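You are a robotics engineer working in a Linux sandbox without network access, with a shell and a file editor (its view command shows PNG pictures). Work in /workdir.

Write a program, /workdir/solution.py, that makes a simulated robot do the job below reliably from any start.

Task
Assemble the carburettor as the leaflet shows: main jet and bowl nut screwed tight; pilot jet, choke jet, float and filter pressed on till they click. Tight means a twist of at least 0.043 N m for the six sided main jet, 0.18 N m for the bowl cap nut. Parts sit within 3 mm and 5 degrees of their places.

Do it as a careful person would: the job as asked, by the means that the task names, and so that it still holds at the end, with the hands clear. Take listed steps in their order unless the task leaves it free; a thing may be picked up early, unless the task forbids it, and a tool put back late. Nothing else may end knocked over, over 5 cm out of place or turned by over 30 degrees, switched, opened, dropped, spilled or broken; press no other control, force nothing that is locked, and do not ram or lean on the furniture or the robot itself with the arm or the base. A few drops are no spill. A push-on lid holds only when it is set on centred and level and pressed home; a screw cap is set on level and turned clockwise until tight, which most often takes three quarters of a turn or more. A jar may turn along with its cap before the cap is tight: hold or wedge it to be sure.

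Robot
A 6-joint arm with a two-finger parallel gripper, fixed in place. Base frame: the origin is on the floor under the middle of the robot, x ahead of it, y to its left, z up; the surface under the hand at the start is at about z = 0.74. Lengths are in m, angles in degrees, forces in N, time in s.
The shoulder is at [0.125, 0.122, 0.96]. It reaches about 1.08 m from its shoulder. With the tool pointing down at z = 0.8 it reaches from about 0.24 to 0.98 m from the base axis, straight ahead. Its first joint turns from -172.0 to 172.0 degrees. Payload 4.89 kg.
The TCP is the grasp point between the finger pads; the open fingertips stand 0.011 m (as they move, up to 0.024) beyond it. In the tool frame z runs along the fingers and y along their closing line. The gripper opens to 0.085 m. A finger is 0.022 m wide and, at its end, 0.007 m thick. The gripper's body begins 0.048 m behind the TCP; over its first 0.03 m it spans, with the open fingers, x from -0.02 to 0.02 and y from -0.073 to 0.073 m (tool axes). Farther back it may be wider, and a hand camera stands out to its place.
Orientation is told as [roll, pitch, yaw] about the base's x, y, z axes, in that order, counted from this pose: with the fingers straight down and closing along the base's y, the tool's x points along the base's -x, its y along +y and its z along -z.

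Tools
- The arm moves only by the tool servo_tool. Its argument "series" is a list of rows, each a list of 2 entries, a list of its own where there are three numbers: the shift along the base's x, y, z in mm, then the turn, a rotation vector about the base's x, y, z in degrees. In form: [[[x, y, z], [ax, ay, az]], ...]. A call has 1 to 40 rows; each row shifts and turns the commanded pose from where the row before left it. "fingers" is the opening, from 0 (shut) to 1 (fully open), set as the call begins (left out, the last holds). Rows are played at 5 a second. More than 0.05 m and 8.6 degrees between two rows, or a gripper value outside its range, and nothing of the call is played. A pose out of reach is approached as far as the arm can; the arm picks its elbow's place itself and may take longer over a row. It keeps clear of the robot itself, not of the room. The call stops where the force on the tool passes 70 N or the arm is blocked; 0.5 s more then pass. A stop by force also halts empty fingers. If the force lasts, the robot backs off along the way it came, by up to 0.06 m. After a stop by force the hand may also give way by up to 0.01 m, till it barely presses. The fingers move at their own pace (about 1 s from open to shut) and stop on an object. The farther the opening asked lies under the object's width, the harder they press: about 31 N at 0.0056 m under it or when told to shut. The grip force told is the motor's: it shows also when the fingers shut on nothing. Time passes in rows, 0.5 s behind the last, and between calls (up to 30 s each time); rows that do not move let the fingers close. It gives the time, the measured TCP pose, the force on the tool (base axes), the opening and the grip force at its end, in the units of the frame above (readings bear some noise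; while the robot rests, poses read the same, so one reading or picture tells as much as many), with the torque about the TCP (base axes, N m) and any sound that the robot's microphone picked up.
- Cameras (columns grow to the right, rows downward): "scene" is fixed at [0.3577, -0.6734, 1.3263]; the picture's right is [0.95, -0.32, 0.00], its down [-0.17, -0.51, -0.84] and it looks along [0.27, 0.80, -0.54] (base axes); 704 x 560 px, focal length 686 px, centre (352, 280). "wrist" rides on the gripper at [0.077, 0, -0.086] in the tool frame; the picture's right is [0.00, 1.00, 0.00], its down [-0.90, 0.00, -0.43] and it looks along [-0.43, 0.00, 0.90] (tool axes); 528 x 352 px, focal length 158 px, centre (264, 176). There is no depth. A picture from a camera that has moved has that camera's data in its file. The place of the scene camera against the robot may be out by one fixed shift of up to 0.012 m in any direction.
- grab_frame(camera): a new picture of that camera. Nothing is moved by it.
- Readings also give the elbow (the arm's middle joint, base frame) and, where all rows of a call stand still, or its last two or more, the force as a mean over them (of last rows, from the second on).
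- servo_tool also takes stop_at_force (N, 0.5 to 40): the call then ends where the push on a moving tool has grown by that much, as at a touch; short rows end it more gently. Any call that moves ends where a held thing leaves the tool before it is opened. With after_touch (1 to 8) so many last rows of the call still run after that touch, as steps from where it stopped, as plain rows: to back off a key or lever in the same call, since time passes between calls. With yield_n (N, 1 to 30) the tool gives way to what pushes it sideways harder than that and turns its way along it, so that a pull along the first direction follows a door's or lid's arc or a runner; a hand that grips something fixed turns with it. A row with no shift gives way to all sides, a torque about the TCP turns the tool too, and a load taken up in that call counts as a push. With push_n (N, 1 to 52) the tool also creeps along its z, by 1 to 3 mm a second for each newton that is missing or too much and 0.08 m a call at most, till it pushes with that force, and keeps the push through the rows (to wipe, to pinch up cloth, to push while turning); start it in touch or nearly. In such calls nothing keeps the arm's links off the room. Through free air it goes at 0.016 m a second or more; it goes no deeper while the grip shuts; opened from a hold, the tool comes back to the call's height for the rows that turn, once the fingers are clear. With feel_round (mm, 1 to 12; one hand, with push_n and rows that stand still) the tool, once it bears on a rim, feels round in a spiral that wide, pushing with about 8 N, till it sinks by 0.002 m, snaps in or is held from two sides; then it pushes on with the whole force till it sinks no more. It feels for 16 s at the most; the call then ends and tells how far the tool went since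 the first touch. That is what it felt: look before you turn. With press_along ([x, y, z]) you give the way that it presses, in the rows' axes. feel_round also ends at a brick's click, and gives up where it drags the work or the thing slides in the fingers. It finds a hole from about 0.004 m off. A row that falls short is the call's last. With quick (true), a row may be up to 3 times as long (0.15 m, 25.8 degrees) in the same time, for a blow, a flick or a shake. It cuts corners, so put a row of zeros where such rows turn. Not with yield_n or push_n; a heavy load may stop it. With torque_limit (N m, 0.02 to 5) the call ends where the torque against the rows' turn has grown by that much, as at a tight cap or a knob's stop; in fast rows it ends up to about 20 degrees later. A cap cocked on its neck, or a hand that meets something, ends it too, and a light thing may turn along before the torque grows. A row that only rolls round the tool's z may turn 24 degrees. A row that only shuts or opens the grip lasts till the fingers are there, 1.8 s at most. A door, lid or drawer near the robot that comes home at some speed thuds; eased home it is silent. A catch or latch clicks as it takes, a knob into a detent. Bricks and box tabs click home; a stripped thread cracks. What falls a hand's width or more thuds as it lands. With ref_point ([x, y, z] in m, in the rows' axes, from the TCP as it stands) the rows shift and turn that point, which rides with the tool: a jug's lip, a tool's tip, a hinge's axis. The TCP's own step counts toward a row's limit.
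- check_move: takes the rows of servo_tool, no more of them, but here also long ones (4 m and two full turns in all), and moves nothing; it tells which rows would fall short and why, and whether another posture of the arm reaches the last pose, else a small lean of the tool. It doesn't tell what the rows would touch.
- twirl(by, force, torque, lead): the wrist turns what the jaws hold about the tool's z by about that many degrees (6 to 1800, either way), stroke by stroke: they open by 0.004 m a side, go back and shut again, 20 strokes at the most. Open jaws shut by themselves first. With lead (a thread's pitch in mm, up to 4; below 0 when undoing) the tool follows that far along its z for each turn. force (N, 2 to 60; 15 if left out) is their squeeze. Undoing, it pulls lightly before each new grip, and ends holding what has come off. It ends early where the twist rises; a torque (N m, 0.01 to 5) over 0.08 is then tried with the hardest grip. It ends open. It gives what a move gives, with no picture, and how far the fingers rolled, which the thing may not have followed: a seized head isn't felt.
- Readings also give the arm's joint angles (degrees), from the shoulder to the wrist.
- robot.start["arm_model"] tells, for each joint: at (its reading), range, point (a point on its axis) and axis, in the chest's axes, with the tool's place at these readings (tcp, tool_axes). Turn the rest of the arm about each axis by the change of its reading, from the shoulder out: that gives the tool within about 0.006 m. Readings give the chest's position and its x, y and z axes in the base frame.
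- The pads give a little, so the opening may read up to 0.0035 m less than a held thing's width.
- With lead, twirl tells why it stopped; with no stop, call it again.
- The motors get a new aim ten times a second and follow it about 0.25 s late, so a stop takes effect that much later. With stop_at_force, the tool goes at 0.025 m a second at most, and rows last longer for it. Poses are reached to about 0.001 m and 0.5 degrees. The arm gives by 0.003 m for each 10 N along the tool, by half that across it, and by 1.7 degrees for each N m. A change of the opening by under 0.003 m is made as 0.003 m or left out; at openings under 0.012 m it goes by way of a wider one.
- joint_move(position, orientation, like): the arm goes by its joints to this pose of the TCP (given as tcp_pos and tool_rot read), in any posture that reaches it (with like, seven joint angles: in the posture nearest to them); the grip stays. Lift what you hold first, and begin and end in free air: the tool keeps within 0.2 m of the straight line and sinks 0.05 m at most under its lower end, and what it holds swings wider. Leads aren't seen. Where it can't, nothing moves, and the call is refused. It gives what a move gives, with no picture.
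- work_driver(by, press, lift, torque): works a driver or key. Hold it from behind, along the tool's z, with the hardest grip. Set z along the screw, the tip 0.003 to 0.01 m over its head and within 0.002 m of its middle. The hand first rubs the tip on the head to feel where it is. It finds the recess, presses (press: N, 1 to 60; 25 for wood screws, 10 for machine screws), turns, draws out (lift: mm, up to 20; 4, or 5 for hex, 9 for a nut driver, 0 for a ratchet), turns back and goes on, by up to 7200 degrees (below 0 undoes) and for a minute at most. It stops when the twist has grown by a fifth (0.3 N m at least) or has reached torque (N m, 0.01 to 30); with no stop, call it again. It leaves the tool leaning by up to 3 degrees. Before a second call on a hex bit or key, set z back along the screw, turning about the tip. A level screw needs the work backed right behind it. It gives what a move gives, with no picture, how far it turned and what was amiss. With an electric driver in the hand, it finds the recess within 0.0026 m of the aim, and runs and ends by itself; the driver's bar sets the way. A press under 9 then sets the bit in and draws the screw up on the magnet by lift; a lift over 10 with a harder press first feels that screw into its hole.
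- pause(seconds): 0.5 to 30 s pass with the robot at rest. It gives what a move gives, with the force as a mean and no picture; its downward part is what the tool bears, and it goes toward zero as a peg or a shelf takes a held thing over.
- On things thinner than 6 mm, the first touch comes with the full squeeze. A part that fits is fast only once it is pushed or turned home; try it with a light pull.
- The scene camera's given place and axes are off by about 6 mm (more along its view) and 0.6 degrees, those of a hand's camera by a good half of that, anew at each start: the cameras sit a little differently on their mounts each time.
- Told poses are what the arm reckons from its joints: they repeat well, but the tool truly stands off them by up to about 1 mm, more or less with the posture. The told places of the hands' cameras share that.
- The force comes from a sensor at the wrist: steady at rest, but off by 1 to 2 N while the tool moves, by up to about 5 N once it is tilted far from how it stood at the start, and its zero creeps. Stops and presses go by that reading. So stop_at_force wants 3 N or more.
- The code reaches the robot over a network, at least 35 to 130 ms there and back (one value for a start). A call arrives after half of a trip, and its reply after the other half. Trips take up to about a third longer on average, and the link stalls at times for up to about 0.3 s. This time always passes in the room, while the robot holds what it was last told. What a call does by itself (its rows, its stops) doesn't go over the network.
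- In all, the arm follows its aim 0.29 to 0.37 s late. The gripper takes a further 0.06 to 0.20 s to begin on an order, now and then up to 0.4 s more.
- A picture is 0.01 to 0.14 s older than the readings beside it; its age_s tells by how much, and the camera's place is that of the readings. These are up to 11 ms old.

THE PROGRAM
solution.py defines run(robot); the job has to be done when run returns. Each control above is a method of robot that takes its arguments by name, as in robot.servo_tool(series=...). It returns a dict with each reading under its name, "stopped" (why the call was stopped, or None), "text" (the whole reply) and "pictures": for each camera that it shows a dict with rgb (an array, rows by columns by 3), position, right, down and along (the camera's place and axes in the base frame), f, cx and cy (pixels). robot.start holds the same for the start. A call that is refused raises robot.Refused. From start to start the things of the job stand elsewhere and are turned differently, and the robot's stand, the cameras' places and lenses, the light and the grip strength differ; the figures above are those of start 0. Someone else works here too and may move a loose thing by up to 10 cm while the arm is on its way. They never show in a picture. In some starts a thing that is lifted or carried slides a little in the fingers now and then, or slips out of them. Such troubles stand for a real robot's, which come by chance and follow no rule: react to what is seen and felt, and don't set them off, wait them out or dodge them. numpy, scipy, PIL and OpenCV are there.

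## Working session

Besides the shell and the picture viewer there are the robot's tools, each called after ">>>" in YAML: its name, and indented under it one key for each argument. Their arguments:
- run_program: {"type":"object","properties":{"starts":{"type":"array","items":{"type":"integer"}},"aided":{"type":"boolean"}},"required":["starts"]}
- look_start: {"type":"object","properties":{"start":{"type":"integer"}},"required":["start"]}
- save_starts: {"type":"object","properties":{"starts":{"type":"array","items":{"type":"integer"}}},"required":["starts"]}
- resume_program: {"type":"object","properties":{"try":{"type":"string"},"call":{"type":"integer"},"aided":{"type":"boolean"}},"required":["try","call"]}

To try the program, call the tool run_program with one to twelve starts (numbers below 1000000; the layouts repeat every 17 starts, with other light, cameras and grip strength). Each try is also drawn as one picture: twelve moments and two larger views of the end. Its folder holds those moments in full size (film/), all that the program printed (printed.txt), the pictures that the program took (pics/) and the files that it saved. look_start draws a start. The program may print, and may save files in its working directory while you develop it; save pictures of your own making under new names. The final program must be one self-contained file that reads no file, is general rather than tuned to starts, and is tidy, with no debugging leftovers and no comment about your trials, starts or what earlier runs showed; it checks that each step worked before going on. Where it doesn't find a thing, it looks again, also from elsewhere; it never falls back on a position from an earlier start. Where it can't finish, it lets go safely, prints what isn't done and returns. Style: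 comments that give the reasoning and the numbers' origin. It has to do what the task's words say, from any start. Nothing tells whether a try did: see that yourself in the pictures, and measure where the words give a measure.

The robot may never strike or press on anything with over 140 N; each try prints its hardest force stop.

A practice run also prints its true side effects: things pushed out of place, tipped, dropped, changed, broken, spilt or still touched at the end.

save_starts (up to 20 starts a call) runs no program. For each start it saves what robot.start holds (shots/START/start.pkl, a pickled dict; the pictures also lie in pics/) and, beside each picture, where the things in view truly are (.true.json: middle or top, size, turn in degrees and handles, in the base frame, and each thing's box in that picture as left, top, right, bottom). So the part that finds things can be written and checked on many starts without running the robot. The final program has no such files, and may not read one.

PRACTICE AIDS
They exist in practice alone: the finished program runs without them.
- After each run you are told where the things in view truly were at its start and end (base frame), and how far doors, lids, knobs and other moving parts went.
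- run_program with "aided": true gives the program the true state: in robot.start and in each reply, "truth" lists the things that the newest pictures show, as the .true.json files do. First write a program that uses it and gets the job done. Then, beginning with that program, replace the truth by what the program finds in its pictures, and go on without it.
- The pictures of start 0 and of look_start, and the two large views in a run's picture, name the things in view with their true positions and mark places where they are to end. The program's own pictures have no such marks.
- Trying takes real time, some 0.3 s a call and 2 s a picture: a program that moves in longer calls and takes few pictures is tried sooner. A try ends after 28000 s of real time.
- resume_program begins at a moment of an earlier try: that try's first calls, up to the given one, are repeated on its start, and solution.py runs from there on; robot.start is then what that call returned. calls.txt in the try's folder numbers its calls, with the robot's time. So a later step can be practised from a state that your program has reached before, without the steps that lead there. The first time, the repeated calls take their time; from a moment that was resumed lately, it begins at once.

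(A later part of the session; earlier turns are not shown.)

```bash
cd /workdir && cat src/i_job.py
```

```text
# ---------------------------------------------------------------------------
# The job.
# ---------------------------------------------------------------------------

TOUCH = 4.0    # N; the least push that stands clear of the force sensor's errors
PATIENCE = 12  # mishaps that one part may have; a search of the whole bench in vain counts as five

# First opening beyond the part's width, step (mm) and the squeeze that is enough (N): the gasket is
# a frail frame, and a hard squeeze flips the washer on edge.
LIGHT_GRIPS = {'gasket': (0.5, 0.25, 1.5), 'washer': (-1.5, 0.7, 6)}

SLIM = ('choke jet', 'pilot jet', 'needle', 'tube', 'filter')

# Offsets (mm) at which a part is offered to its seat, till it goes in.
# They lie along and across the pads; a part can slide along them, but not across.
OFFSETS = sorted(((u, v) for u in np.arange(-3, 3.1) for v in (-1, 0, 1)), key=lambda o: o[0] ** 2 + 3 * o[1] ** 2)[:11]


class Job:
    def __init__(self, robot):
        self.arm = Arm(robot)
        self.world = World(self.arm)
        self.held = None       # (name, tool pose in the part's frame, width)
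        self.last_seen = None  # where the part in work left the fingers
        self.views = None      # pictures that have just shown where it is
        self.seated = None     # its seat, once it is let go there
        self.homes = {}        # where the thin parts were set out
        self.clicks = 0        # how many were heard before it was put in

    # -- Handling ------------------------------------------------------------

    def carry(self, goal):
        name, G, _ = self.held
        self.world.travel(goal, apply(inv(G), SHAPES[name].corners))
        self.check_grip()

    def check_grip(self):
        if self.arm.reply['grasp_force'] < 0.6 or self.arm.width < self.held[2] - 3:
            raise Slipped('it slipped out of the fingers')

    def close_on(self, name, width):
        """Shuts the fingers: hard on what bears it, step by step on the two thin parts."""
        arm = self.arm
        if name not in LIGHT_GRIPS:
            arm.grip(0)
        else:
            # The squeeze grows by 6 N a millimetre. The fingers ignore steps under 3 mm,
            # so each trial begins from a wider opening.
            first, step, force = LIGHT_GRIPS[name]
            for opening in np.arange(width + first, width - 5, -step):
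                arm.grip(width + 6)
                if arm.grip(opening)['grasp_force'] >= force:
                    break
        log('grip', name, arm.width, arm.reply['grasp_force'])  # DEV

    def pick(self, name, views, G, width, pose, opening, square=True):
        """With `square`, the part has to be as wide in the fingers as the grasp says."""
        arm, world, shape = self.arm, self.world, SHAPES[name]
        arm.opening = opening
        world.failed.append(pose @ G)  # till it has worked
        world.travel(raised(pose @ G, CLEAR))
        # A last look, as someone may have moved the part meanwhile.
        view, others = world.look(), world.others(name)
        score = likeness([view], shape, pose, others)
        log('last look', name, score, world.told(name))  # DEV
        if score is not None and score < 0.15:
            raise Trouble('it was moved')
        pose = refine(views + [view], shape, pose, (1, 1, 0, 0, 0, 2), (1, 0, 0), others)
        T = pose @ G
        # Where the pads come within 2 mm of what the part lies on, they feel for it: that tells
        # the part's height better than the pictures do.
        spare = apply(T, box(*hand_boxes(opening)[0, :6]))[:, 2].min() - underside(name, pose)
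        feel = -1 < spare < 2
        arm.settle(raised(T, CLEAR))
        if not arm.lower(T[2, 3] + 6, TOUCH, 5):
            arm.settle(raised(T, 6))
            touched = arm.lower(T[2, 3] - feel * (spare + 3), TOUCH, 1.5)
            if feel and touched and abs(arm.pose[2, 3] - T[2, 3] + spare) < 2:
                log('felt', arm.pose[2, 3] - T[2, 3] + spare)  # DEV
                pose = raised(pose, arm.pose[2, 3] - T[2, 3] + spare)
        log('at part', inv(G) @ inv(pose) @ arm.pose, arm.reply['stopped'])  # DEV
        if arm.pose[2, 3] - T[2, 3] > 2:
            raise Trouble('the fingers met something above it')
        world.origins.setdefault(name, world.foot(name))
        self.close_on(name, width)
        if arm.reply['grasp_force'] < 1.5 or arm.width < 3 or square and abs(arm.width - width) > 1 + 0.12 * width:
            world.misses.append(world.foot(name))
            arm.grip(opening)
            raise Trouble('the fingers did not close on it')
        # The fingers centre and square the part, but leave it where it was along the pads.
        slide = (inv(arm.pose) @ pose @ G)[:3, 3]
        self.held = name, G @ shift(-slide[0], 0, -slide[2]), arm.width
        del world.poses[name]
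        arm.aim = arm.pose
        arm.move(raised(arm.aim, 20), step=8)
        self.check_grip()
        world.failed.pop()
        world.look(); log('lifted', world.told(name, arm.pose @ inv(self.held[1])))  # DEV

    def let_go(self, spare):
        self.arm.grip(min(self.held[2] + spare, FULL_OPENING))
        self.held = None
        self.arm.move(raised(self.arm.aim, 25), step=10)

    def lay_down(self, pose):
        name, G, _ = self.held
        T = pose @ G
        self.carry(raised(T, CLEAR))
        self.arm.lower(T[2, 3] + 8, TOUCH, 5) or self.arm.lower(T[2, 3] - 4, 3, 1.5)
        log('laid', name, self.arm.pose[2, 3] - T[2, 3])  # DEV
        self.let_go(8)
        self.world.poses[name] = pose
        self.world.used.append(self.world.foot(name))

    def places(self, name, G, width, near, rests):
        """Poses on free bench in which a part that is held so can be laid, the roomiest first."""
        room = self.world.room(name)
        # The thin parts are best laid back on their ribs.
        if name in self.homes:
            yield from (way[1] for way in ways_to_pick(name, self.homes[name], G, width, room)[:1] if way[0] > 1)
        for spot, (rest, period) in product(self.world.free_spots(name, near), rests):
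            for yaw in range(0, max(period, 1), 30):
                ways = ways_to_pick(name, shift(*spot) @ turn(z=yaw) @ rest, G, width, room)
                if ways and ways[0][0] > 2.5:
                    yield ways[0][1]

    def detour(self, planner, pose, plan):
        """A way to pick the part up, and a place to lay it from which it is easier to take."""
        first = None
        for k, (pick, rest) in enumerate(planner.moves(pose)[:60]):
            for place in islice(self.places(planner.name, *pick[:2], pose[:3, 3], [rest]), 24):
                if planner.eases(place, plan[0] + 0.7 if plan else 0):
                    return pick, place
                first = first or (pick, place)
            if first and k > 8:
                break
        # With no way to take it as it lies, any move is worth a try.
        return None if plan else first

    def take(self, name):
        """Picks the part up so that it can go to its seat, laying it elsewhere first if need be.

        Returns the seat's pose in the body's frame, and the height over it at which to let go.
        """
        world = self.world
        for _ in range(6):
            views = self.views or world.locate(name, self.last_seen)
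            self.views, self.last_seen, pose = None, None, world.poses[name]
            if name in SET_OUT_AT and underside(name, pose) > world.table + SET_OUT_AT[name][0] - 2:
                self.homes.setdefault(name, pose)
            planner = Planner(name, world.body, world.room(name))
            plan = planner.direct(pose)
            log('plan', name, pose, plan and (round(plan[0], 1), plan[1]))  # DEV
            detour = self.detour(planner, pose, plan) if plan is None or plan[0] < Planner.EASY else None
            if detour:
                log('detour', detour[1])  # DEV
                self.pick(name, views, *detour[0], square=False)
                self.lay_down(detour[1])
                continue
            if plan is None:
                break
            _, _, pick, seat, height = plan
            self.pick(name, views, *pick)
            return inv(world.body) @ seat, height
        raise Trouble('the hand has no room to take it')

    # -- Fitting -------------------------------------------------------------

    def offer(self, name, seat, height):
        """Brings the held part into its seat, as deep as it goes under a light push."""
        arm, world, fit = self.arm, self.world, FITS[name]
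        G = self.held[1]
        self.carry(raised(world.body @ seat @ G, fit.entry + 6))
        # The arm's told poses are off by up to 1 mm, with its posture: so the body is seen anew from here.
        view, part = world.look(), arm.pose @ inv(G)
        body = refine([view], SHAPES['body'], world.body, (1, 1, 0.3, 0, 0, 0.2), (1, 0, 0),
                      world.others('body') + [(SHAPES[name], part)])
        seen = refine([view], SHAPES[name], part, (2, 0, 2, 0, 4, 0), (3, 2, 1, 0), world.others(), arm.pose)  # DEV
        log('hover', name, 'body', inv(world.body) @ body, 'hand', inv(arm.pose) @ seen @ inv(part) @ arm.pose, likeness([view], SHAPES[name], part, world.others()), likeness([view], SHAPES[name], seen, world.others()), world.told(name, part))  # DEV
        T, clear = body @ seat @ G, fit.entry + 3
        for u, v in OFFSETS:
            aside = np.cross(u * T[:3, 1], (0, 0, 1)) + v * T[:3, 1]
            arm.point(shift(*aside + (0, 0, clear)) @ T, inv(G)[:3, 3])
            log('aimed', inv(body @ seat) @ arm.pose @ inv(G))  # DEV
            arm.lower(T[2, 3] + height - 0.5, fit.push, 1.2)
            self.check_grip()
            depth = arm.pose[2, 3] - T[2, 3]
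            log('offer', name, u, v, inv(body @ seat) @ arm.pose @ inv(G), arm.force, arm.reply['stopped'])  # DEV
            # After a push on the rim, a slim part may have swung aside in the fingers and passed outside.
            if depth < fit.inside and ((u, v) == (0, 0) or name not in SLIM):
                return body @ seat
            # A part that has slid down in the fingers seems to stand too high, though it's in its seat.
            if name in SLIM + ('main jet', 'float') and depth < fit.entry + 3:
                if self.hemmed_in(body[:3, 0] if name == 'float' else T[:3, 1]):
                    return body @ seat
            if not fit.inside < depth < fit.entry + 3:
                break
            clear = max(clear, depth + 3)
            arm.move(raised(arm.aim, clear - depth), step=8)
        raise Trouble('it does not go into its place')

    def hemmed_in(self, way):
        """Whether the held part, lifted off what it stands on, meets a wall within 2.5 mm on both sides."""
        start = self.arm.aim
        lifted = raised(start, 1)
        self.arm.move(lifted)
        walled = all(self.arm.move(shift(*side * way) @ lifted, step=0.7, rest=2, stop_at_force=3) for side in (2.5, -2.5))
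        self.arm.move(lifted, *[start] * walled, rest=2)
        log('hemmed', walled)  # DEV
        return walled

    def push_till_click(self, lowest):
        """Pushes straight down, harder each time: a push fit takes 6 to 30 N."""
        for force in (18, 26, 34):
            if self.arm.clicks == self.clicks:
                self.arm.lower(lowest - force / 3 - 2, force, 1)
                log('push', force, self.arm.pose[2, 3] - lowest, self.arm.clicks - self.clicks)  # DEV
        if self.arm.clicks == self.clicks:
            raise Trouble('it did not click')

    def feel_top(self, name, seat):
        """Touches the part's top with the shut fingertips. Returns how much higher it stands than it should."""
        arm, room = self.arm, self.world.room(name)
        top = SHAPES[name].corners[:, 2].max()
        T = max((seat @ grasps(0, top, along=along, spin=spin)[0][0]
                 for along in (0, -5, 5) for spin in range(0, 360, 15)),
                key=lambda T: min(room.from_above(T, 0, -1), 2) - 0.1 * norm((T - seat)[:2, 3])
                - 0.003 * abs(arm.posture(T)[1] - arm.posture(arm.aim)[1]))
        self.world.travel(raised(T, 25))
        arm.grip(0)
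        arm.settle(raised(T, 8))
        arm.lower(T[2, 3] - 4, TOUCH, 1.5)
        log('feel', name, arm.pose[2, 3] - T[2, 3], arm.reply['stopped'])  # DEV
        return arm.pose[2, 3] - T[2, 3]

    def screw(self, name, seat):
        """Turns the part clockwise by its flats till the twist has twice in a row reached its mark."""
        arm, room = self.arm, self.world.room(name)
        flats, tips, start, squeeze, torque, lead = THREADS[name]
        if self.held is None:
            T = max((raised(seat @ S @ grasps(flats, tips, spin=90)[0][0], start) for S in turns(60)),
                    key=lambda T: min(room(T, flats + 8), 1) - 0.01 * abs(arm.posture(T)[1] + 30))
            arm.opening = flats + 8
            self.world.travel(raised(T, 20))
            arm.settle(raised(T, 10))
            if arm.lower(T[2, 3], TOUCH, 2):
                raise Trouble('the fingers do not fit round it')
        self.held, tight = None, 0
        # Both threads are about three turns long.
        for _ in range(5):
            reply = arm.read(arm.robot.twirl(by=480, force=squeeze, torque=torque, lead=lead))
            arm.aim, arm.opening = arm.pose, arm.width
            log('twirl', name, (inv(seat) @ arm.pose)[:3, 3] - (0, 0, fingertip(flats) + tips), reply.get('fingers rolled'), reply['stopped'])  # DEV
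            stopped = 'rose to the torque' in (reply['stopped'] or '')
            tight = tight + 1 if stopped and (tight == 0 or reply['fingers rolled'] < 30) else int(stopped)
            if tight == 2:
                break
        arm.move(raised(arm.aim, 25), step=10)
        if tight < 2:
            raise Trouble('it does not come tight')

    def inspect(self, name, seat):
        """Looks whether the part lies in its seat. If it lies askew, it is to be taken from there."""
        world, shape = self.world, SHAPES[name]
        world.poses[name] = seat
        views, others = world.look_at(apply(seat, shape.middle), (150, 185, 230)), world.others(name)
        del world.poses[name]
        poses = [refine(views, shape, raised(seat, z), (2, 2, 2, 4, 4, 3 * (name in SAME_AFTER)), (3, 2, 1, 0), others)
                 for z in (0, 2.5, 5)]
        score, pose = max(((likeness(views, shape, T, others) or 0, T) for T in poses), key=lambda f: f[0])
        off = norm(apply(pose, shape.corners) - apply(seat, shape.corners)).max()
        log('inspect', name, score, inv(seat) @ pose, off, world.told(name, seat))  # DEV
        if score < 0.25:
            raise Missing('it is not seen in its place')
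        if off > 2.3:
            world.poses[name], self.views = pose, views
            raise Missing('it lies askew')

    def secure(self, name, seat):
        """Presses or screws home a part that stands in its seat, and checks that it is there."""
        if name in ('gasket', 'bowl', 'washer'):
            return self.inspect(name, seat)
        if name in THREADS:
            self.screw(name, seat)
        off = self.feel_top(name, seat)
        if off < -2.5:
            raise Missing('it is not felt in its place')
        if name in ('choke jet', 'pilot jet'):
            self.push_till_click(self.arm.pose[2, 3] - off)
        elif off > 1.5:
            lowest = self.arm.pose[2, 3] - off
            self.arm.lower(lowest, 10, 1.2)
            raise Trouble(f'it stood {off:.1f} mm too high')
        self.arm.move(raised(self.arm.aim, 25), step=10)

    def install(self, name):
        if self.seated is None:
            seat, height = self.take(name)
            self.clicks = self.arm.clicks
            seat = self.offer(name, seat, height)
            # These two would tip under a fingertip, so they are pushed home in the grasp.
            if name in ('float', 'filter'):
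                self.push_till_click((seat @ self.held[1])[2, 3])
            # An upright hand stays round the nut, but lets it settle level on its thread.
            if name == 'nut' and self.held[1][2, 2] < -0.99:
                self.arm.grip(self.held[2] + 5)
            else:
                self.let_go(5)
            self.seated = seat
        if name not in ('float', 'filter'):
            self.secure(name, self.seated)
        log('done', name)  # DEV
        self.world.poses[name] = self.seated
        self.world.fitted.add(name)

    def recover(self, trouble):
        """Gets the hand empty and clear after a mishap."""
        arm = self.arm
        arm.aim = arm.pose
        if isinstance(trouble, Missing):
            self.seated, self.last_seen = None, self.world.body[:3, 3]
        if self.held and not isinstance(trouble, Slipped):
            with suppress(Slipped):
                self.put_aside()
        if self.held:
            name, G, _ = self.held
            self.last_seen, self.held = self.world.foot(name, arm.pose @ inv(G)), None
            self.world.look(); log('SLIP', name, inv(self.world.body) @ arm.pose @ inv(G), self.world.told(name, arm.pose @ inv(G)))  # DEV
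        # The robot may tell of the same slip once more as the hand moves off.
        with suppress(Slipped):
            arm.move(raised(arm.aim, 30), step=10)

    def put_aside(self):
        """Lays the held part on free bench or, with no way there, on what is under it."""
        arm, (name, G, width) = self.arm, self.held
        arm.move(raised(arm.aim, 20), step=8)
        for place in islice(self.places(name, G, width, arm.pose[:3, 3], RESTS[name]), 0, 20, 5):
            try:
                return self.lay_down(place)
            except Slipped:
                raise
            except Trouble:
                arm.move(raised(arm.aim, 20), step=8)
        arm.lower(self.world.table, TOUCH, 5)
        self.last_seen = self.world.foot(name, arm.pose @ inv(G))
        self.let_go(8)

    def assemble(self):
        """Fits the parts in their order. Later ones cover earlier ones, so it ends at one that won't go in."""
        self.world.survey()
        log('survey', {n: self.world.foot(n)[:2].round().tolist() for n in self.world.poses})  # DEV
        for name in PARTS:
            self.views = self.last_seen = self.seated = None
            patience = PATIENCE
            while name not in self.world.fitted and patience > 0:
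                try:
                    self.install(name)
                except (Trouble, self.arm.robot.Refused) as trouble:
                    print(f'{name}: {trouble}')
                    log('TROUBLE', name, trouble)  # DEV
                    patience -= 5 if isinstance(trouble, Lost) else 1
                    self.recover(trouble)
            if name not in self.world.fitted:
                if DEV.get('go on'): log('GIVEN UP', name); continue  # DEV
                return


def run(robot):
    job = Job(robot)
    DEV['job'] = job  # DEV
    try:
        job.assemble()
    except (Trouble, robot.Refused) as trouble:
        print(trouble)
        job.recover(trouble)
    job.arm.move(raised(job.arm.aim, 80), step=20)
    left = [name for name in PARTS if name not in job.world.fitted]
    print('Not fitted: ' + ', '.join(left) if left else 'The carburettor is assembled.')
```

```bash
cd /workdir && cat src/c_arm.py src/d_hand.py
```

```text
# ---------------------------------------------------------------------------
# The arm.
# ---------------------------------------------------------------------------

DOWN = np.diag([-1.0, 1.0, -1.0, 1.0])   # tool axes at roll, pitch, yaw = 0
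FULL_OPENING = 85.0
ROW_SHIFT, ROW_TURN, ROWS = 45.0, 8.2, 40  # just under servo_tool's limits
STILL = [[0.0, 0.0, 0.0], [0.0, 0.0, 0.0]]


class Trouble(Exception):
    """A step didn't work out; the message says what was seen or felt."""


class Slipped(Trouble):
    """The held part has left the fingers."""


class Missing(Trouble):
    """The part was let go at its seat, but isn't in it."""


class Lost(Trouble):
    """The part is nowhere to be seen."""


def raised(T, by):
    return shift(z=by) @ T


def fingertip(opening):
    """How far the fingertips stand beyond the TCP: they swing on 57 mm links."""
    return np.sqrt(57.15 ** 2 - (opening / 2 - 6.3) ** 2) - 32.8


def lean_and_yaw(T):
    """Splits an orientation into a yaw about the vertical and a lean away from it."""
    axis = np.cross((0, 0, -1), T[:3, 2])
    lean = axis / max(norm(axis), 1e-9) * np.degrees(np.arctan2(norm(axis), -T[2, 2]))
    return lean, heading((turn(*-lean) @ T @ DOWN)[:3, 0])


class Arm:
    """Moves the tool by poses. `aim` is the commanded pose, `pose` the measured one."""

    def __init__(self, robot):
        self.robot = robot
        self.opening = FULL_OPENING
        self.clicks = 0
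        self.read(robot.start)
        self.aim = self.pose
        model = robot.start['arm_model']
        chest = np.array(robot.start['chest position']) * 1000
        point, axis = chest + np.array(model['point']) * 1000, np.array(model['axis'])

        def across(a, b):
            return norm(np.cross(point[a] - point[b], axis[1]))

        self.base = point[0]
        self.upper_arm, self.forearm = across(1, 3), across(3, 4)
        self.side_offset = (point[6] - point[0]) @ axis[1]
        self.wrist_link = (point[5] - point[6]) @ axis[5]
        self.hand_length = (chest + np.array(model['tcp']) * 1000 - point[5]) @ axis[6]

    def read(self, reply):
        self.pose = shift(*np.array(reply['tcp_pos']) * 1000)
        self.pose[:3, :3] = (Rotation.from_euler('xyz', reply['tool_rot'], degrees=True).as_matrix()
                             @ DOWN[:3, :3])
        self.width = reply['gripper_width'] * 1000
        self.force = np.array(reply['contact_force'])
        self.clicks += 'snap' in str(reply.get('heard'))
        self.reply = reply
        return reply

    def posture(self, T):
        """First joint, last joint, stretch (0 to 1) and the wrist's centres for a tool pose."""
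        wrist = T[:3, 3] - self.hand_length * T[:3, 2]
        out = wrist - self.base
        swing = heading(out) - np.degrees(np.arcsin(min(self.side_offset / norm(out[:2]), 1)))
        side = turn(z=swing)[:3, 1]
        link = np.cross(side, T[:3, 2])
        link /= norm(link)
        roll = np.degrees(np.arctan2(np.cross(link, T[:3, 0]) @ T[:3, 2], link @ T[:3, 0]))
        knee = wrist + self.wrist_link * link
        forearm_end = knee - self.side_offset * side
        stretch = norm(forearm_end - self.base) / (self.upper_arm + self.forearm)
        return swing, roll, stretch, np.array([wrist, knee, forearm_end])

    def between(self, A, B, step=ROW_SHIFT):
        """Poses on the straight way from A to B, yawing round the way that the last joint allows."""
        (lean_a, yaw_a), (lean_b, yaw_b) = lean_and_yaw(A), lean_and_yaw(B)
        change = np.subtract(self.posture(B)[:2], self.posture(A)[:2])
        by_joints = change[0] - change[1]
        yaw = by_joints + wrap(yaw_b - yaw_a - by_joints)
        way, lean = B[:3, 3] - A[:3, 3], lean_b - lean_a
        n = int(max(norm(way) / step, (abs(yaw) + norm(lean)) / ROW_TURN)) + 1
        return [shift(*A[:3, 3] + s * way) @ turn(*lean_a + s * lean) @ turn(z=yaw_a + s * yaw) @ DOWN
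                for s in np.arange(1, n + 1) / n]

    def rows(self, poses):
        return [[(B[:3, 3] - A[:3, 3]).tolist(), rotvec(B @ inv(A)).tolist()]
                for A, B in zip([self.aim] + poses, poses)]

    def servo(self, rows, **options):
        return self.read(self.robot.servo_tool(series=rows, fingers=self.opening / FULL_OPENING, **options))

    def lag(self, T):
        """How much farther the tool is from T than the arm's give under its load explains."""
        return max(norm((T - self.pose)[:3, 3]), norm(rotvec(T @ inv(self.pose)))) - 0.6 * norm(self.force)

    def move(self, *stops, step=ROW_SHIFT, rest=1, **options):
        """Goes through the stops in straight lines. Returns why it was stopped, or None."""
        poses = []
        for A, B in zip((self.aim,) + stops, stops):
            poses += self.between(A, B, step)
        poses += [poses[-1]] * rest
        for i in range(0, len(poses), ROWS):
            part = poses[i:i + ROWS]
            stopped = self.servo(self.rows(part), **options)['stopped']
            # After a long swing, the arm may need a moment more. What is left then is rounding.
            late = not stopped and self.lag(part[-1]) > 2
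            if late:
                stopped = self.servo([STILL] * 5)['stopped'] or self.lag(part[-1]) > 6 and 'the arm fell short'
                log('LAG', inv(part[-1]) @ self.pose, self.force, stopped)  # DEV
            self.aim = self.pose if stopped or late else part[-1]
            if stopped and 'left the tool' in stopped:
                raise Slipped('it slipped out of the fingers')
            if stopped:
                return stopped
        return None

    def lower(self, z, force, step):
        """Goes straight down to the height z in steps of that length, or till it pushes with that force."""
        return self.move(raised(self.aim, z - self.aim[2, 3]), step=step, stop_at_force=force)

    def grip(self, opening):
        self.opening = opening
        return self.servo([STILL])

    def settle(self, T):
        """Takes out what the pose is off by. The arm's aim goes in steps of 1 mm and 0.5 degrees."""
        for _ in range(2):
            self.aim = self.pose
            if np.abs(T - self.pose)[:3, 3].max() < 0.55 and norm(rotvec(T @ inv(self.pose))) < 0.6:
                break
            self.move(T, rest=2)
        self.aim = self.pose

    def point(self, T, tip):
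        """Settles at T, then leans the tool by up to 1.5 degrees till the tip (a point in the tool's
        frame) stands over its place to 0.2 mm: finer than a shift can do."""
        self.settle(T)
        for _ in range(3):
            lever = self.pose[:3, :3] @ tip
            miss = (apply(T, tip) - apply(self.pose, tip)) * (1, 1, 0)
            lean = np.degrees(np.cross(lever * (0, 0, 1), miss)) / lever[2] ** 2
            if norm(miss) < 0.2 or norm(lean) < 0.3 or norm(rotvec(turn(*lean) @ self.pose @ inv(T))) > 1.5:
                break
            self.move(shift(*self.aim[:3, 3]) @ turn(*lean) @ shift(*-self.aim[:3, 3]) @ self.aim, rest=2)


# ---------------------------------------------------------------------------
# Room for the hand.
# ---------------------------------------------------------------------------

def hand_boxes(opening):
    """Boxes round the hand in the tool frame: (x0, x1, y0, y1, z0, z1, wanted gap).

    With a pair of openings, they hold the fingers all the way between the two.
    """
    face, wide = np.min(opening) / 2, np.max(opening) / 2
    tip, short = fingertip(2 * face), fingertip(2 * wide)
    finger = [(-11, 11, face, wide + 7, short - 38, tip, 0.0),               # pad
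              (-7.5, 7.5, face, wide + 13.5, short - 40, tip - 6, 0.0),      # its backing
              (-14, 14, face, wide + 32, short - 66, tip - 39, 1.0),         # knuckle
              (-20, 20, 0, max(wide + 32, 62), -100, tip - 62, 2.0)]         # links
    return np.array(finger + [(x0, x1, -y1, -y0, z0, z1, gap) for x0, x1, y0, y1, z0, z1, gap in finger]
                    + [(-40, 40, -40, 40, -200, -75, 3.0),               # gripper body and flange
                       (-56, -35, -18, 18, -122, -84, 3.0),              # its plug
                       (35, 75, -10, 10, -132, -100, 3.0),               # camera stalk
                       (70, 88, -14, 14, -118, -84, 3.0),                # camera
                       (65, 99, -14, 14, -108, -88, 3.0)], float)


WRIST_RADIUS = 85.0   # holds each wrist joint's housing, with a gap

# Spacing of the points that stand for a thing, and the gap to keep from it.
# The leaflet stands loose and is placed least exactly.
OBSTACLES = {'leaflet': (9.0, 12.0), 'other leaflet': (9.0, 12.0),
             'fuse block': (6.0, 5.0), 'jet block': (4.0, 1.0),
             'ribbed board': (3.0, 1.0), 'peg block': (3.0, 1.0), 'bowl': (3.0, 0.5), 'body': (2.5, 0.0)}
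SKINS = {name: shape.skin(OBSTACLES.get(name, (2.0,))[0]) for name, shape in SHAPES.items()}


class Room:
    """Tells the room round the hand (mm, 15 at most) among things at the given poses."""

    def __init__(self, arm, table, poses, failed=()):
        self.arm, self.table, self.failed = arm, table, failed
        self.clouds = [apply(pose, SKINS[name]) for name, pose in poses.items()]
        self.gaps = [OBSTACLES.get(name, (0, 0.5))[1] for name in poses]
        self.middles = np.array([apply(pose, SHAPES[name].middle) for name, pose in poses.items()]).reshape(-1, 3)
        self.radii = np.array([SHAPES[name].radius for name in poses])

    def __call__(self, T, opening, load=None, floor=np.inf):
        """`load`: corners of a held part in the tool frame. `floor`: a level that the fingers may touch."""
        _, roll, stretch, joints = self.arm.posture(T)
        # The last joint ends near 170 degrees; nearer than 200 mm the wrist meets the arm's own stand.
        if abs(roll) > 163 or stretch > 0.97 or norm(joints[:, :2] - self.arm.base[:2]).min() < 200:
            return -99.0
        boxes = hand_boxes(opening)
        if load is not None:
            boxes = np.vstack([boxes, np.r_[np.c_[load.min(0), load.max(0)].ravel(), 0]])
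        middle, half = (boxes[:, 1:6:2] + boxes[:, 0:6:2]) / 2, (boxes[:, 1:6:2] - boxes[:, 0:6:2]) / 2
        bottom = apply(T, middle)[:, 2] - half @ np.abs(T[2, :3]) - boxes[:, 6]
        grazing = (boxes[:, 6] == 0) & (bottom > floor - 1)

        def distances(points):
            out = np.abs(points[:, None] - middle) - half
            excused = np.outer(points @ T[2, :3] + T[2, 3] < floor + 0.8, grazing)
            return (norm(np.maximum(out, 0)) + np.minimum(out.max(2), 0) - boxes[:, 6] + 15 * excused).min(1)

        least = min(15.0, bottom[~grazing].min() - self.table, joints[:, 2].min() - WRIST_RADIUS - self.table)
        low, high = (middle - half).min(0) - 27, (middle + half).max(0) + 27
        near_hand = distances(apply(inv(T), self.middles)) < self.radii + 27
        for cloud, gap, centre, radius, near in zip(self.clouds, self.gaps, self.middles, self.radii, near_hand):
            for joint in joints[norm(joints - centre) < radius + WRIST_RADIUS + 27]:
                least = min(least, norm(cloud - joint).min() - gap - WRIST_RADIUS)
            if near:
                local = apply(inv(T), cloud)
                local = local[((local > low) & (local < high)).all(1)]
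                if len(local):
                    least = min(least, distances(local).min() - gap)
        return least

    def from_above(self, T, opening, wanted=15.0, floor=np.inf):
        """The least room on the way straight down to T; gives up where it's less than `wanted`."""
        least = self(T, opening, floor=floor)
        for height in (8, 20, 40, 70, 110):
            if least < wanted:
                break
            least = min(least, self(raised(T, height), opening, floor=floor))
        # A pose that has failed before comes last.
        for U in self.failed:
            if norm((T - U)[:3, 3]) < 6 and norm(rotvec(T @ inv(U))) < 20:
                least = min(least, 0.4 * min(least, 2))
        return least
```

```bash
cd /workdir && cat src/f_find.py
```

```text
# ---------------------------------------------------------------------------
# Finding things.
# ---------------------------------------------------------------------------

# In the leaflet's order.
PARTS = ('choke jet', 'pilot jet', 'needle', 'tube', 'main jet', 'float', 'gasket', 'bowl', 'washer', 'nut', 'filter')


def underside(name, pose):
    return apply(pose, SHAPES[name].corners)[:, 2].min()


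def resting(name, x=0.0, y=0.0):
    """The thing turned about x and y, with its middle over the origin and its lowest point at z = 0."""
    T = turn(x=x, y=y)
    return shift(*-apply(T, SHAPES[name].middle)[:2], -underside(name, T)) @ T


# The ways that a thing can rest, the usual one first: (turn about x, turn about y, the yaw after
# which it looks the same again, 0 for a round thing). A lying part has its x up.
LYING, UPRIGHT, ON_HEAD = (0, -90, 360), (0, 0, 0), (180, 0, 0)
RESTS = {name: [(resting(name, x, y), period) for x, y, period in ways] for name, ways in {
    'body': [(0, 0, 360)], 'jet block': [(0, 0, 180)], 'ribbed board': [(0, 0, 180)], 'peg block': [(0, 0, 90)],
    'fuse block': [(0, 0, 180)], 'gasket': [(0, 0, 180)], 'washer': [UPRIGHT],
    'choke jet': [LYING, UPRIGHT, ON_HEAD], 'pilot jet': [LYING, UPRIGHT, ON_HEAD],
    'main jet': [LYING, (0, 0, 60), (180, 0, 60)], 'filter': [LYING, UPRIGHT],
    'needle': [UPRIGHT, LYING, ON_HEAD], 'tube': [UPRIGHT, (0, -85.4, 360), ON_HEAD],
    'float': [(0, 0, 360), (90, 0, 360), (180, 0, 360), (0, 90, 360), (0, -90, 360)],
    'bowl': [(0, 0, 180), (90, 0, 360), (0, 90, 360), (180, 0, 180)],
    'nut': [(0, 0, 60), LYING, (180, 0, 60)]}.items()}

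# The steps in which a part that isn't round looks the same when turned about its axis.
SAME_AFTER = {'main jet': 60, 'nut': 60, 'float': 360, 'gasket': 180, 'bowl': 180}

# The colour that gives a thing away, the radius of that blot, and its height over the table.
BLOTS = {'body': ('red', 55, 6), 'jet block': ('wood', 55, 10), 'ribbed board': ('wood', 30, 10),
         'peg block': ('wood', 25, 10), 'fuse block': ('pine', 55, 16), 'choke jet': ('green', 6, 5),
         'pilot jet': ('brass', 6, 4), 'main jet': ('brass', 6, 5), 'filter': ('cream', 13, 11),
         'needle': ('steel', 4, 10), 'tube': ('brass', 8, 16), 'float': ('black', 20, 10),
         'gasket': ('orange', 45, 15), 'bowl': ('grey', 32, 20), 'washer': ('red', 14, 18), 'nut': ('brass', 13, 12)}
SET_OUT_AT = {'gasket': [14], 'washer': [17]}


def inside(outline, points):
    """How far the points lie within an outline that is given by its half planes."""
    return -(points[:, :2] @ outline[:, :2].T + outline[:, 2]).max(1)


def plan_of(views, colour, points, others, bench=None, on_boards=False):
    """How much of a colour the views show at these points. Where they disagree, it counts less."""
    values, weights = [], []
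    for view in views:
        weight = view.lookup(unclaimed(view, colour, others, on_boards), points) / view.grain(points) ** 2
        value = view.lookup(view.colours[colour], points) / 255
        if bench is not None:
            table, outline = bench
            behind = view.eye + (points - view.eye) * (view.eye[2] - table) / (view.eye[2] - points[:, 2:])
            weight *= inside(outline, behind) > 5
        values.append(value)
        weights.append(weight)
    values, weights = np.array(values), np.array(weights)
    share = weights / np.maximum(weights.sum(0), 1e-9)
    mean = (share * values).sum(0)
    doubt = np.sqrt((share * (values - mean) ** 2).sum(0))
    return np.maximum(mean - 0.4 * doubt, 0) * (1 - 0.5 * share.max(0) ** 3)


def find_bench(views, body):
    """The bench's height and the half planes of its outline: the rectangle round the largest blue area."""
    x, y = np.mgrid[-400:400:4, -600:600:4]
    points = apply(body, np.c_[x.ravel(), y.ravel(), np.zeros(x.size)])
    blue = plan_of(views, 'bench', points, [(SHAPES['body'], body)]).reshape(x.shape) > 0.45
    labels, _ = ndimage.label(ndimage.binary_opening(blue, iterations=2))
    largest = labels.ravel() == 1 + np.bincount(labels.ravel())[1:].argmax()
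    corners = cv2.boxPoints(cv2.minAreaRect(points[largest, :2].astype(np.float32)))
    return body[2, 3], ConvexHull(corners).equations


def blots(views, name, centre, reach, others, bench, count, on_boards):
    """The places within reach of the centre (which lies on the table) where the thing's colour stands out."""
    if not views:
        return []
    colour, radius, height = BLOTS[name]
    step = max(radius / 4, 1.5)
    n = int(reach / step) + 8
    grid = np.dstack([*np.mgrid[-n:n + 1, -n:n + 1] * step, np.full((2 * n + 1,) * 2, height)])
    points = centre + grid.reshape(-1, 3)
    wanted = norm(grid[..., :2]).ravel() < reach + 2 * radius
    if bench is not None:
        wanted &= inside(bench[1], points) > 0
    for shape, pose in others:
        if shape is SHAPES['leaflet']:
            x, y, _ = apply(inv(pose), points).T
            wanted &= (x < -4) | (np.abs(y) > 225)
    plan = np.zeros(grid.shape[:2])
    plan.flat[wanted] = plan_of(views, colour, points[wanted], others, bench, on_boards)
    size = radius / step
    merit = cv2.GaussianBlur(plan, (0, 0), 0.55 * size) - cv2.GaussianBlur(plan, (0, 0), 1.5 * size)
    if bench is None:
        # The floor and the furniture have all kinds of colours, but no bench round them.
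        blue = plan_of(views, 'bench', points, others).reshape(plan.shape)
        merit *= ramp(cv2.GaussianBlur(blue, (0, 0), 1.5 * size), 0.03, 0.2)
    merit *= (merit == ndimage.maximum_filter(merit, int(3 * size) + 1)) & (norm(grid[..., :2]) < reach)
    order = np.argsort(-merit.ravel())[:count]
    return list(points[order[merit.flat[order] > max(0.004, 0.15 * merit.max())]])


def best_views(views, point, radius, others, count=4):
    """The views that show a thing of this radius at this point, the sharpest and most whole first."""
    rim = point + rod(radius + 3, 0, 0, sides=8)[:8]

    def blur(view):
        shown = (view.lookup(view.open, rim) > 0) & ~hidden(rim, view.eye, others)
        return view.grain(point) / (0.05 + shown.mean() ** 2)

    views = [view for view in views if view.sees(point) and not hidden(point[None], view.eye, others)[0]]
    return sorted(views, key=blur)[:count]


def levels(name, point, table, others, margin):
    """The heights on which a thing within a margin of this point may rest: the table, the red
    plate, boards and their ribs."""
    tops = [(table, -np.inf)]
    for shape, pose in others if name in PARTS else ():
        local = apply(inv(pose), point)[:2]
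        for colour, corners in shape.solids if shape is not SHAPES['washer'] else ():
            beyond = np.maximum(corners.min(0)[:2] - local, local - corners.max(0)[:2]).max()
            if colour in ('red', 'wood') and beyond < margin:
                tops.append((table + corners[:, 2].max(), beyond))
    lowest = max(top for top, beyond in tops if beyond < -margin)
    # The gasket and the washer are set out on ribs, which may not be known yet.
    return {top for top, _ in tops if top >= lowest} | {table + h for h in SET_OUT_AT.get(name, ())}


def find(views, name, centre, reach, others=(), bench=None, count=6, fallen=False):
    """Candidates for a thing, [(likeness, pose), ...], the likeliest first.

    One that has `fallen` may rest in any way and on anything; otherwise it is as things are set out.
    """
    shape, table, found = SHAPES[name], centre[2], []
    places = blots(views, name, centre, reach, others, bench, count, False)
    if fallen:
        places += [blot for blot in blots(views, name, centre, reach, others, bench, count, True)
                   if all(norm(blot - place) > 0.5 * shape.radius for place in places)]
    for blot in places:
        for level in levels(name, blot, table, others, 0.4 * shape.radius + 5):
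            near = best_views(views, np.r_[blot[:2], max(blot[2], level + 4)], shape.radius, others)
            for rest, period in RESTS[name][:None if fallen else 1] if near else ():
                poses = [shift(*blot[:2], level) @ turn(z=yaw) @ rest for yaw in np.arange(0, max(period, 1), 15)]
                patches = [Patch(view, shape, poses[0], 0.8 * shape.radius, others) for view in near[:2]]
                matches = [max((p.match(pose) for p in patches), key=lambda m: m[0] * m[1]) for pose in poses]
                scores = np.array([score * shown for score, shown, _ in matches])
                # The outline tells a hexagon's yaw badly, so its edges are tried from every start.
                peak = (scores >= np.roll(scores, 1)) & (scores >= np.roll(scores, -1)) | (period == 60)
                slack = round(np.clip(0.2 * shape.radius / near[0].grain(blot), 2, 6))
                for k in np.argsort(-scores * peak)[:min(peak.sum(), 3)]:
                    pose = refine(near, shape, matches[k][2], (4, 4, 0, 0, 0, 10), (slack, 2, 1, 0), others)
                    if level in levels(name, apply(pose, shape.middle), table, others, 0.3 * shape.radius + 1):
                        found.append((likeness(near, shape, pose, others) or 0.0, pose))
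    return sorted(found, key=lambda f: -f[0])


def polish(views, name, pose, others):
    """Tries the fit from a few other yaws: a frame's inner and outer edges can trap it."""
    shape = SHAPES[name]
    found = [(likeness(views, shape, pose, others) or 0.0, pose)]
    middle = apply(pose, shape.middle)
    for yaw in (-9, -6, -3, 0, 3, 6, 9) if name in SAME_AFTER or abs(pose[2, 2]) < 0.5 else ():
        start = shift(*middle) @ turn(z=yaw) @ shift(*-middle) @ pose
        start = Patch(views[0], shape, start, 6, others).match(start)[2]
        start = refine(views, shape, start, (3, 3, 0, 0, 0, 4), (2, 1, 0, 0), others)
        found.append((likeness(views, shape, start, others) or 0.0, start))
    return max(found, key=lambda f: f[0])


def leaning(views, name, starts, table, others):
    """The best fit with the height and lean set free, as (likeness, pose): a fallen part may lean on something.

    The fit is nudged every way from each start, and then twice more from the best two.
    """
    shape, found = SHAPES[name], [(0.0, starts[0])]
    nudges = ([(turn(*14 * turn(z=angle)[:3, 0]), 0.15 * shape.radius) for angle in range(0, 360, 60)]
              + [(turn(z=angle), 0) for angle in (-20, 20)] + [(np.eye(4), height) for height in (0, -4, 4)])
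    for _ in range(3):
        for start in starts:
            middle = apply(start, shape.middle)
            ray = views[0].eye - middle
            for nudge, height in nudges:
                pose = shift(*middle + ray * height / ray[2]) @ nudge @ shift(*-middle) @ start
                pose = refine(views, shape, pose, (4, 4, 4, 12, 12, 8), (4, 3, 2, 1, 0), others)
                skin = apply(pose, SKINS[name])
                # It has to touch something, though a board that it fell on may have been jolted.
                gap = min(other.distances(apply(inv(T), skin)).min() for other, T in others)
                amiss = max(abs(gap) - 1.5, 0) + 2 * max(table - 1.5 - skin[:, 2].min(), 0)
                found.append(((likeness(views, shape, pose, others) or 0.0) - 0.02 * amiss, pose))
        found.sort(key=lambda f: -f[0])
        starts = [pose for _, pose in found[:2]]
    return found[0]


def bowl_is_upright(views, pose):
    """The bowl has the same outline either way up. Open side up, it's darker inside than at its rim."""
    sides = np.array([(s, t) for s in (-1, 1) for t in np.linspace(-0.7, 0.7, 8)])
    sides = np.vstack([sides, sides[:, ::-1]])
    rim, within = (apply(pose, np.c_[sides * (29.1 - d, 33.2 - d), np.full(len(sides), 31)]) for d in (1.4, 6))
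    rim, within = (np.hstack([view.lookup(view.rgb.sum(2), points) for view in views]) for points in (rim, within))
    shown = (rim > 0) & (within > 0)
    log('  rim', np.median(within[shown] / rim[shown]))  # DEV
    return not shown.any() or np.median(within[shown] / rim[shown]) > 0.85


def float_is_upright(views, pose, others):
    """Only its hinge tells: it stands 2.9 mm over the middle of the lobes, or as much under it.

    The fit of its height comes out about 1 mm low.
    """
    lobes, hinge = Shape(float_solids()[:2]), Shape(float_solids()[2:])
    midway = pose @ shift(z=-2.9)
    seen = refine(views, hinge, midway, (2, 2, 5, 0, 0, 2), (3, 2, 1, 0), others + [(lobes, pose)])
    log('  hinge', seen[2, 3] - midway[2, 3])  # DEV
    return seen[2, 3] - midway[2, 3] > -1.2


def right_way_up(views, name, pose, others):
    """The pose of a bowl or float that lies flat, turned over if a closer look says so."""
    if name not in ('bowl', 'float') or abs(pose[2, 2]) < 0.8:
        return pose
    turned = pose @ shift(z=2 * SHAPES[name].middle[2]) @ turn(y=180)
    up, down = (pose, turned) if pose[2, 2] > 0 else (turned, pose)
    upright = bowl_is_upright(views, up) if name == 'bowl' else float_is_upright(views, up, others)
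    return up if upright else down


def find_leaflets(views, body):
    """Poses of the leaflets behind the body: a 420 mm lower edge, with white behind it and bench before it."""
    step = 3.0
    x, y = np.mgrid[-40:360:step, -1000:600:step]
    points = apply(body, np.c_[x.ravel(), y.ravel(), np.zeros(x.size)])
    white, bench = (plan_of(views, c, points, [(SHAPES['body'], body)]) for c in ('white', 'bench'))
    plan = (white - bench).reshape(x.shape).astype(np.float32)
    dx, dy = np.mgrid[-105:106:step, -240:241:step]
    scores, yaws = [], np.arange(-20.0, 21.0)
    for yaw in yaws:
        u, v = np.tensordot(turn(z=-yaw)[:2, :2], [dx, dy], 1)
        sheet = (u > 0) & (u < 12) & (np.abs(v) < 210)
        around = (u > -12) & (u < 12) & ~sheet
        scores.append(cv2.filter2D(plan, -1, (sheet / sheet.sum() - around / around.sum()).astype(np.float32)))
    scores, found = np.array(scores), []
    while scores.max() > 0.8:
        k, i, j = np.unravel_index(scores.argmax(), scores.shape)
        found.append(body @ shift(x[i, j], y[i, j]) @ turn(z=yaws[k]))
        scores[:, np.abs(y - y[i, j]) < 420] = 0
    return found
```

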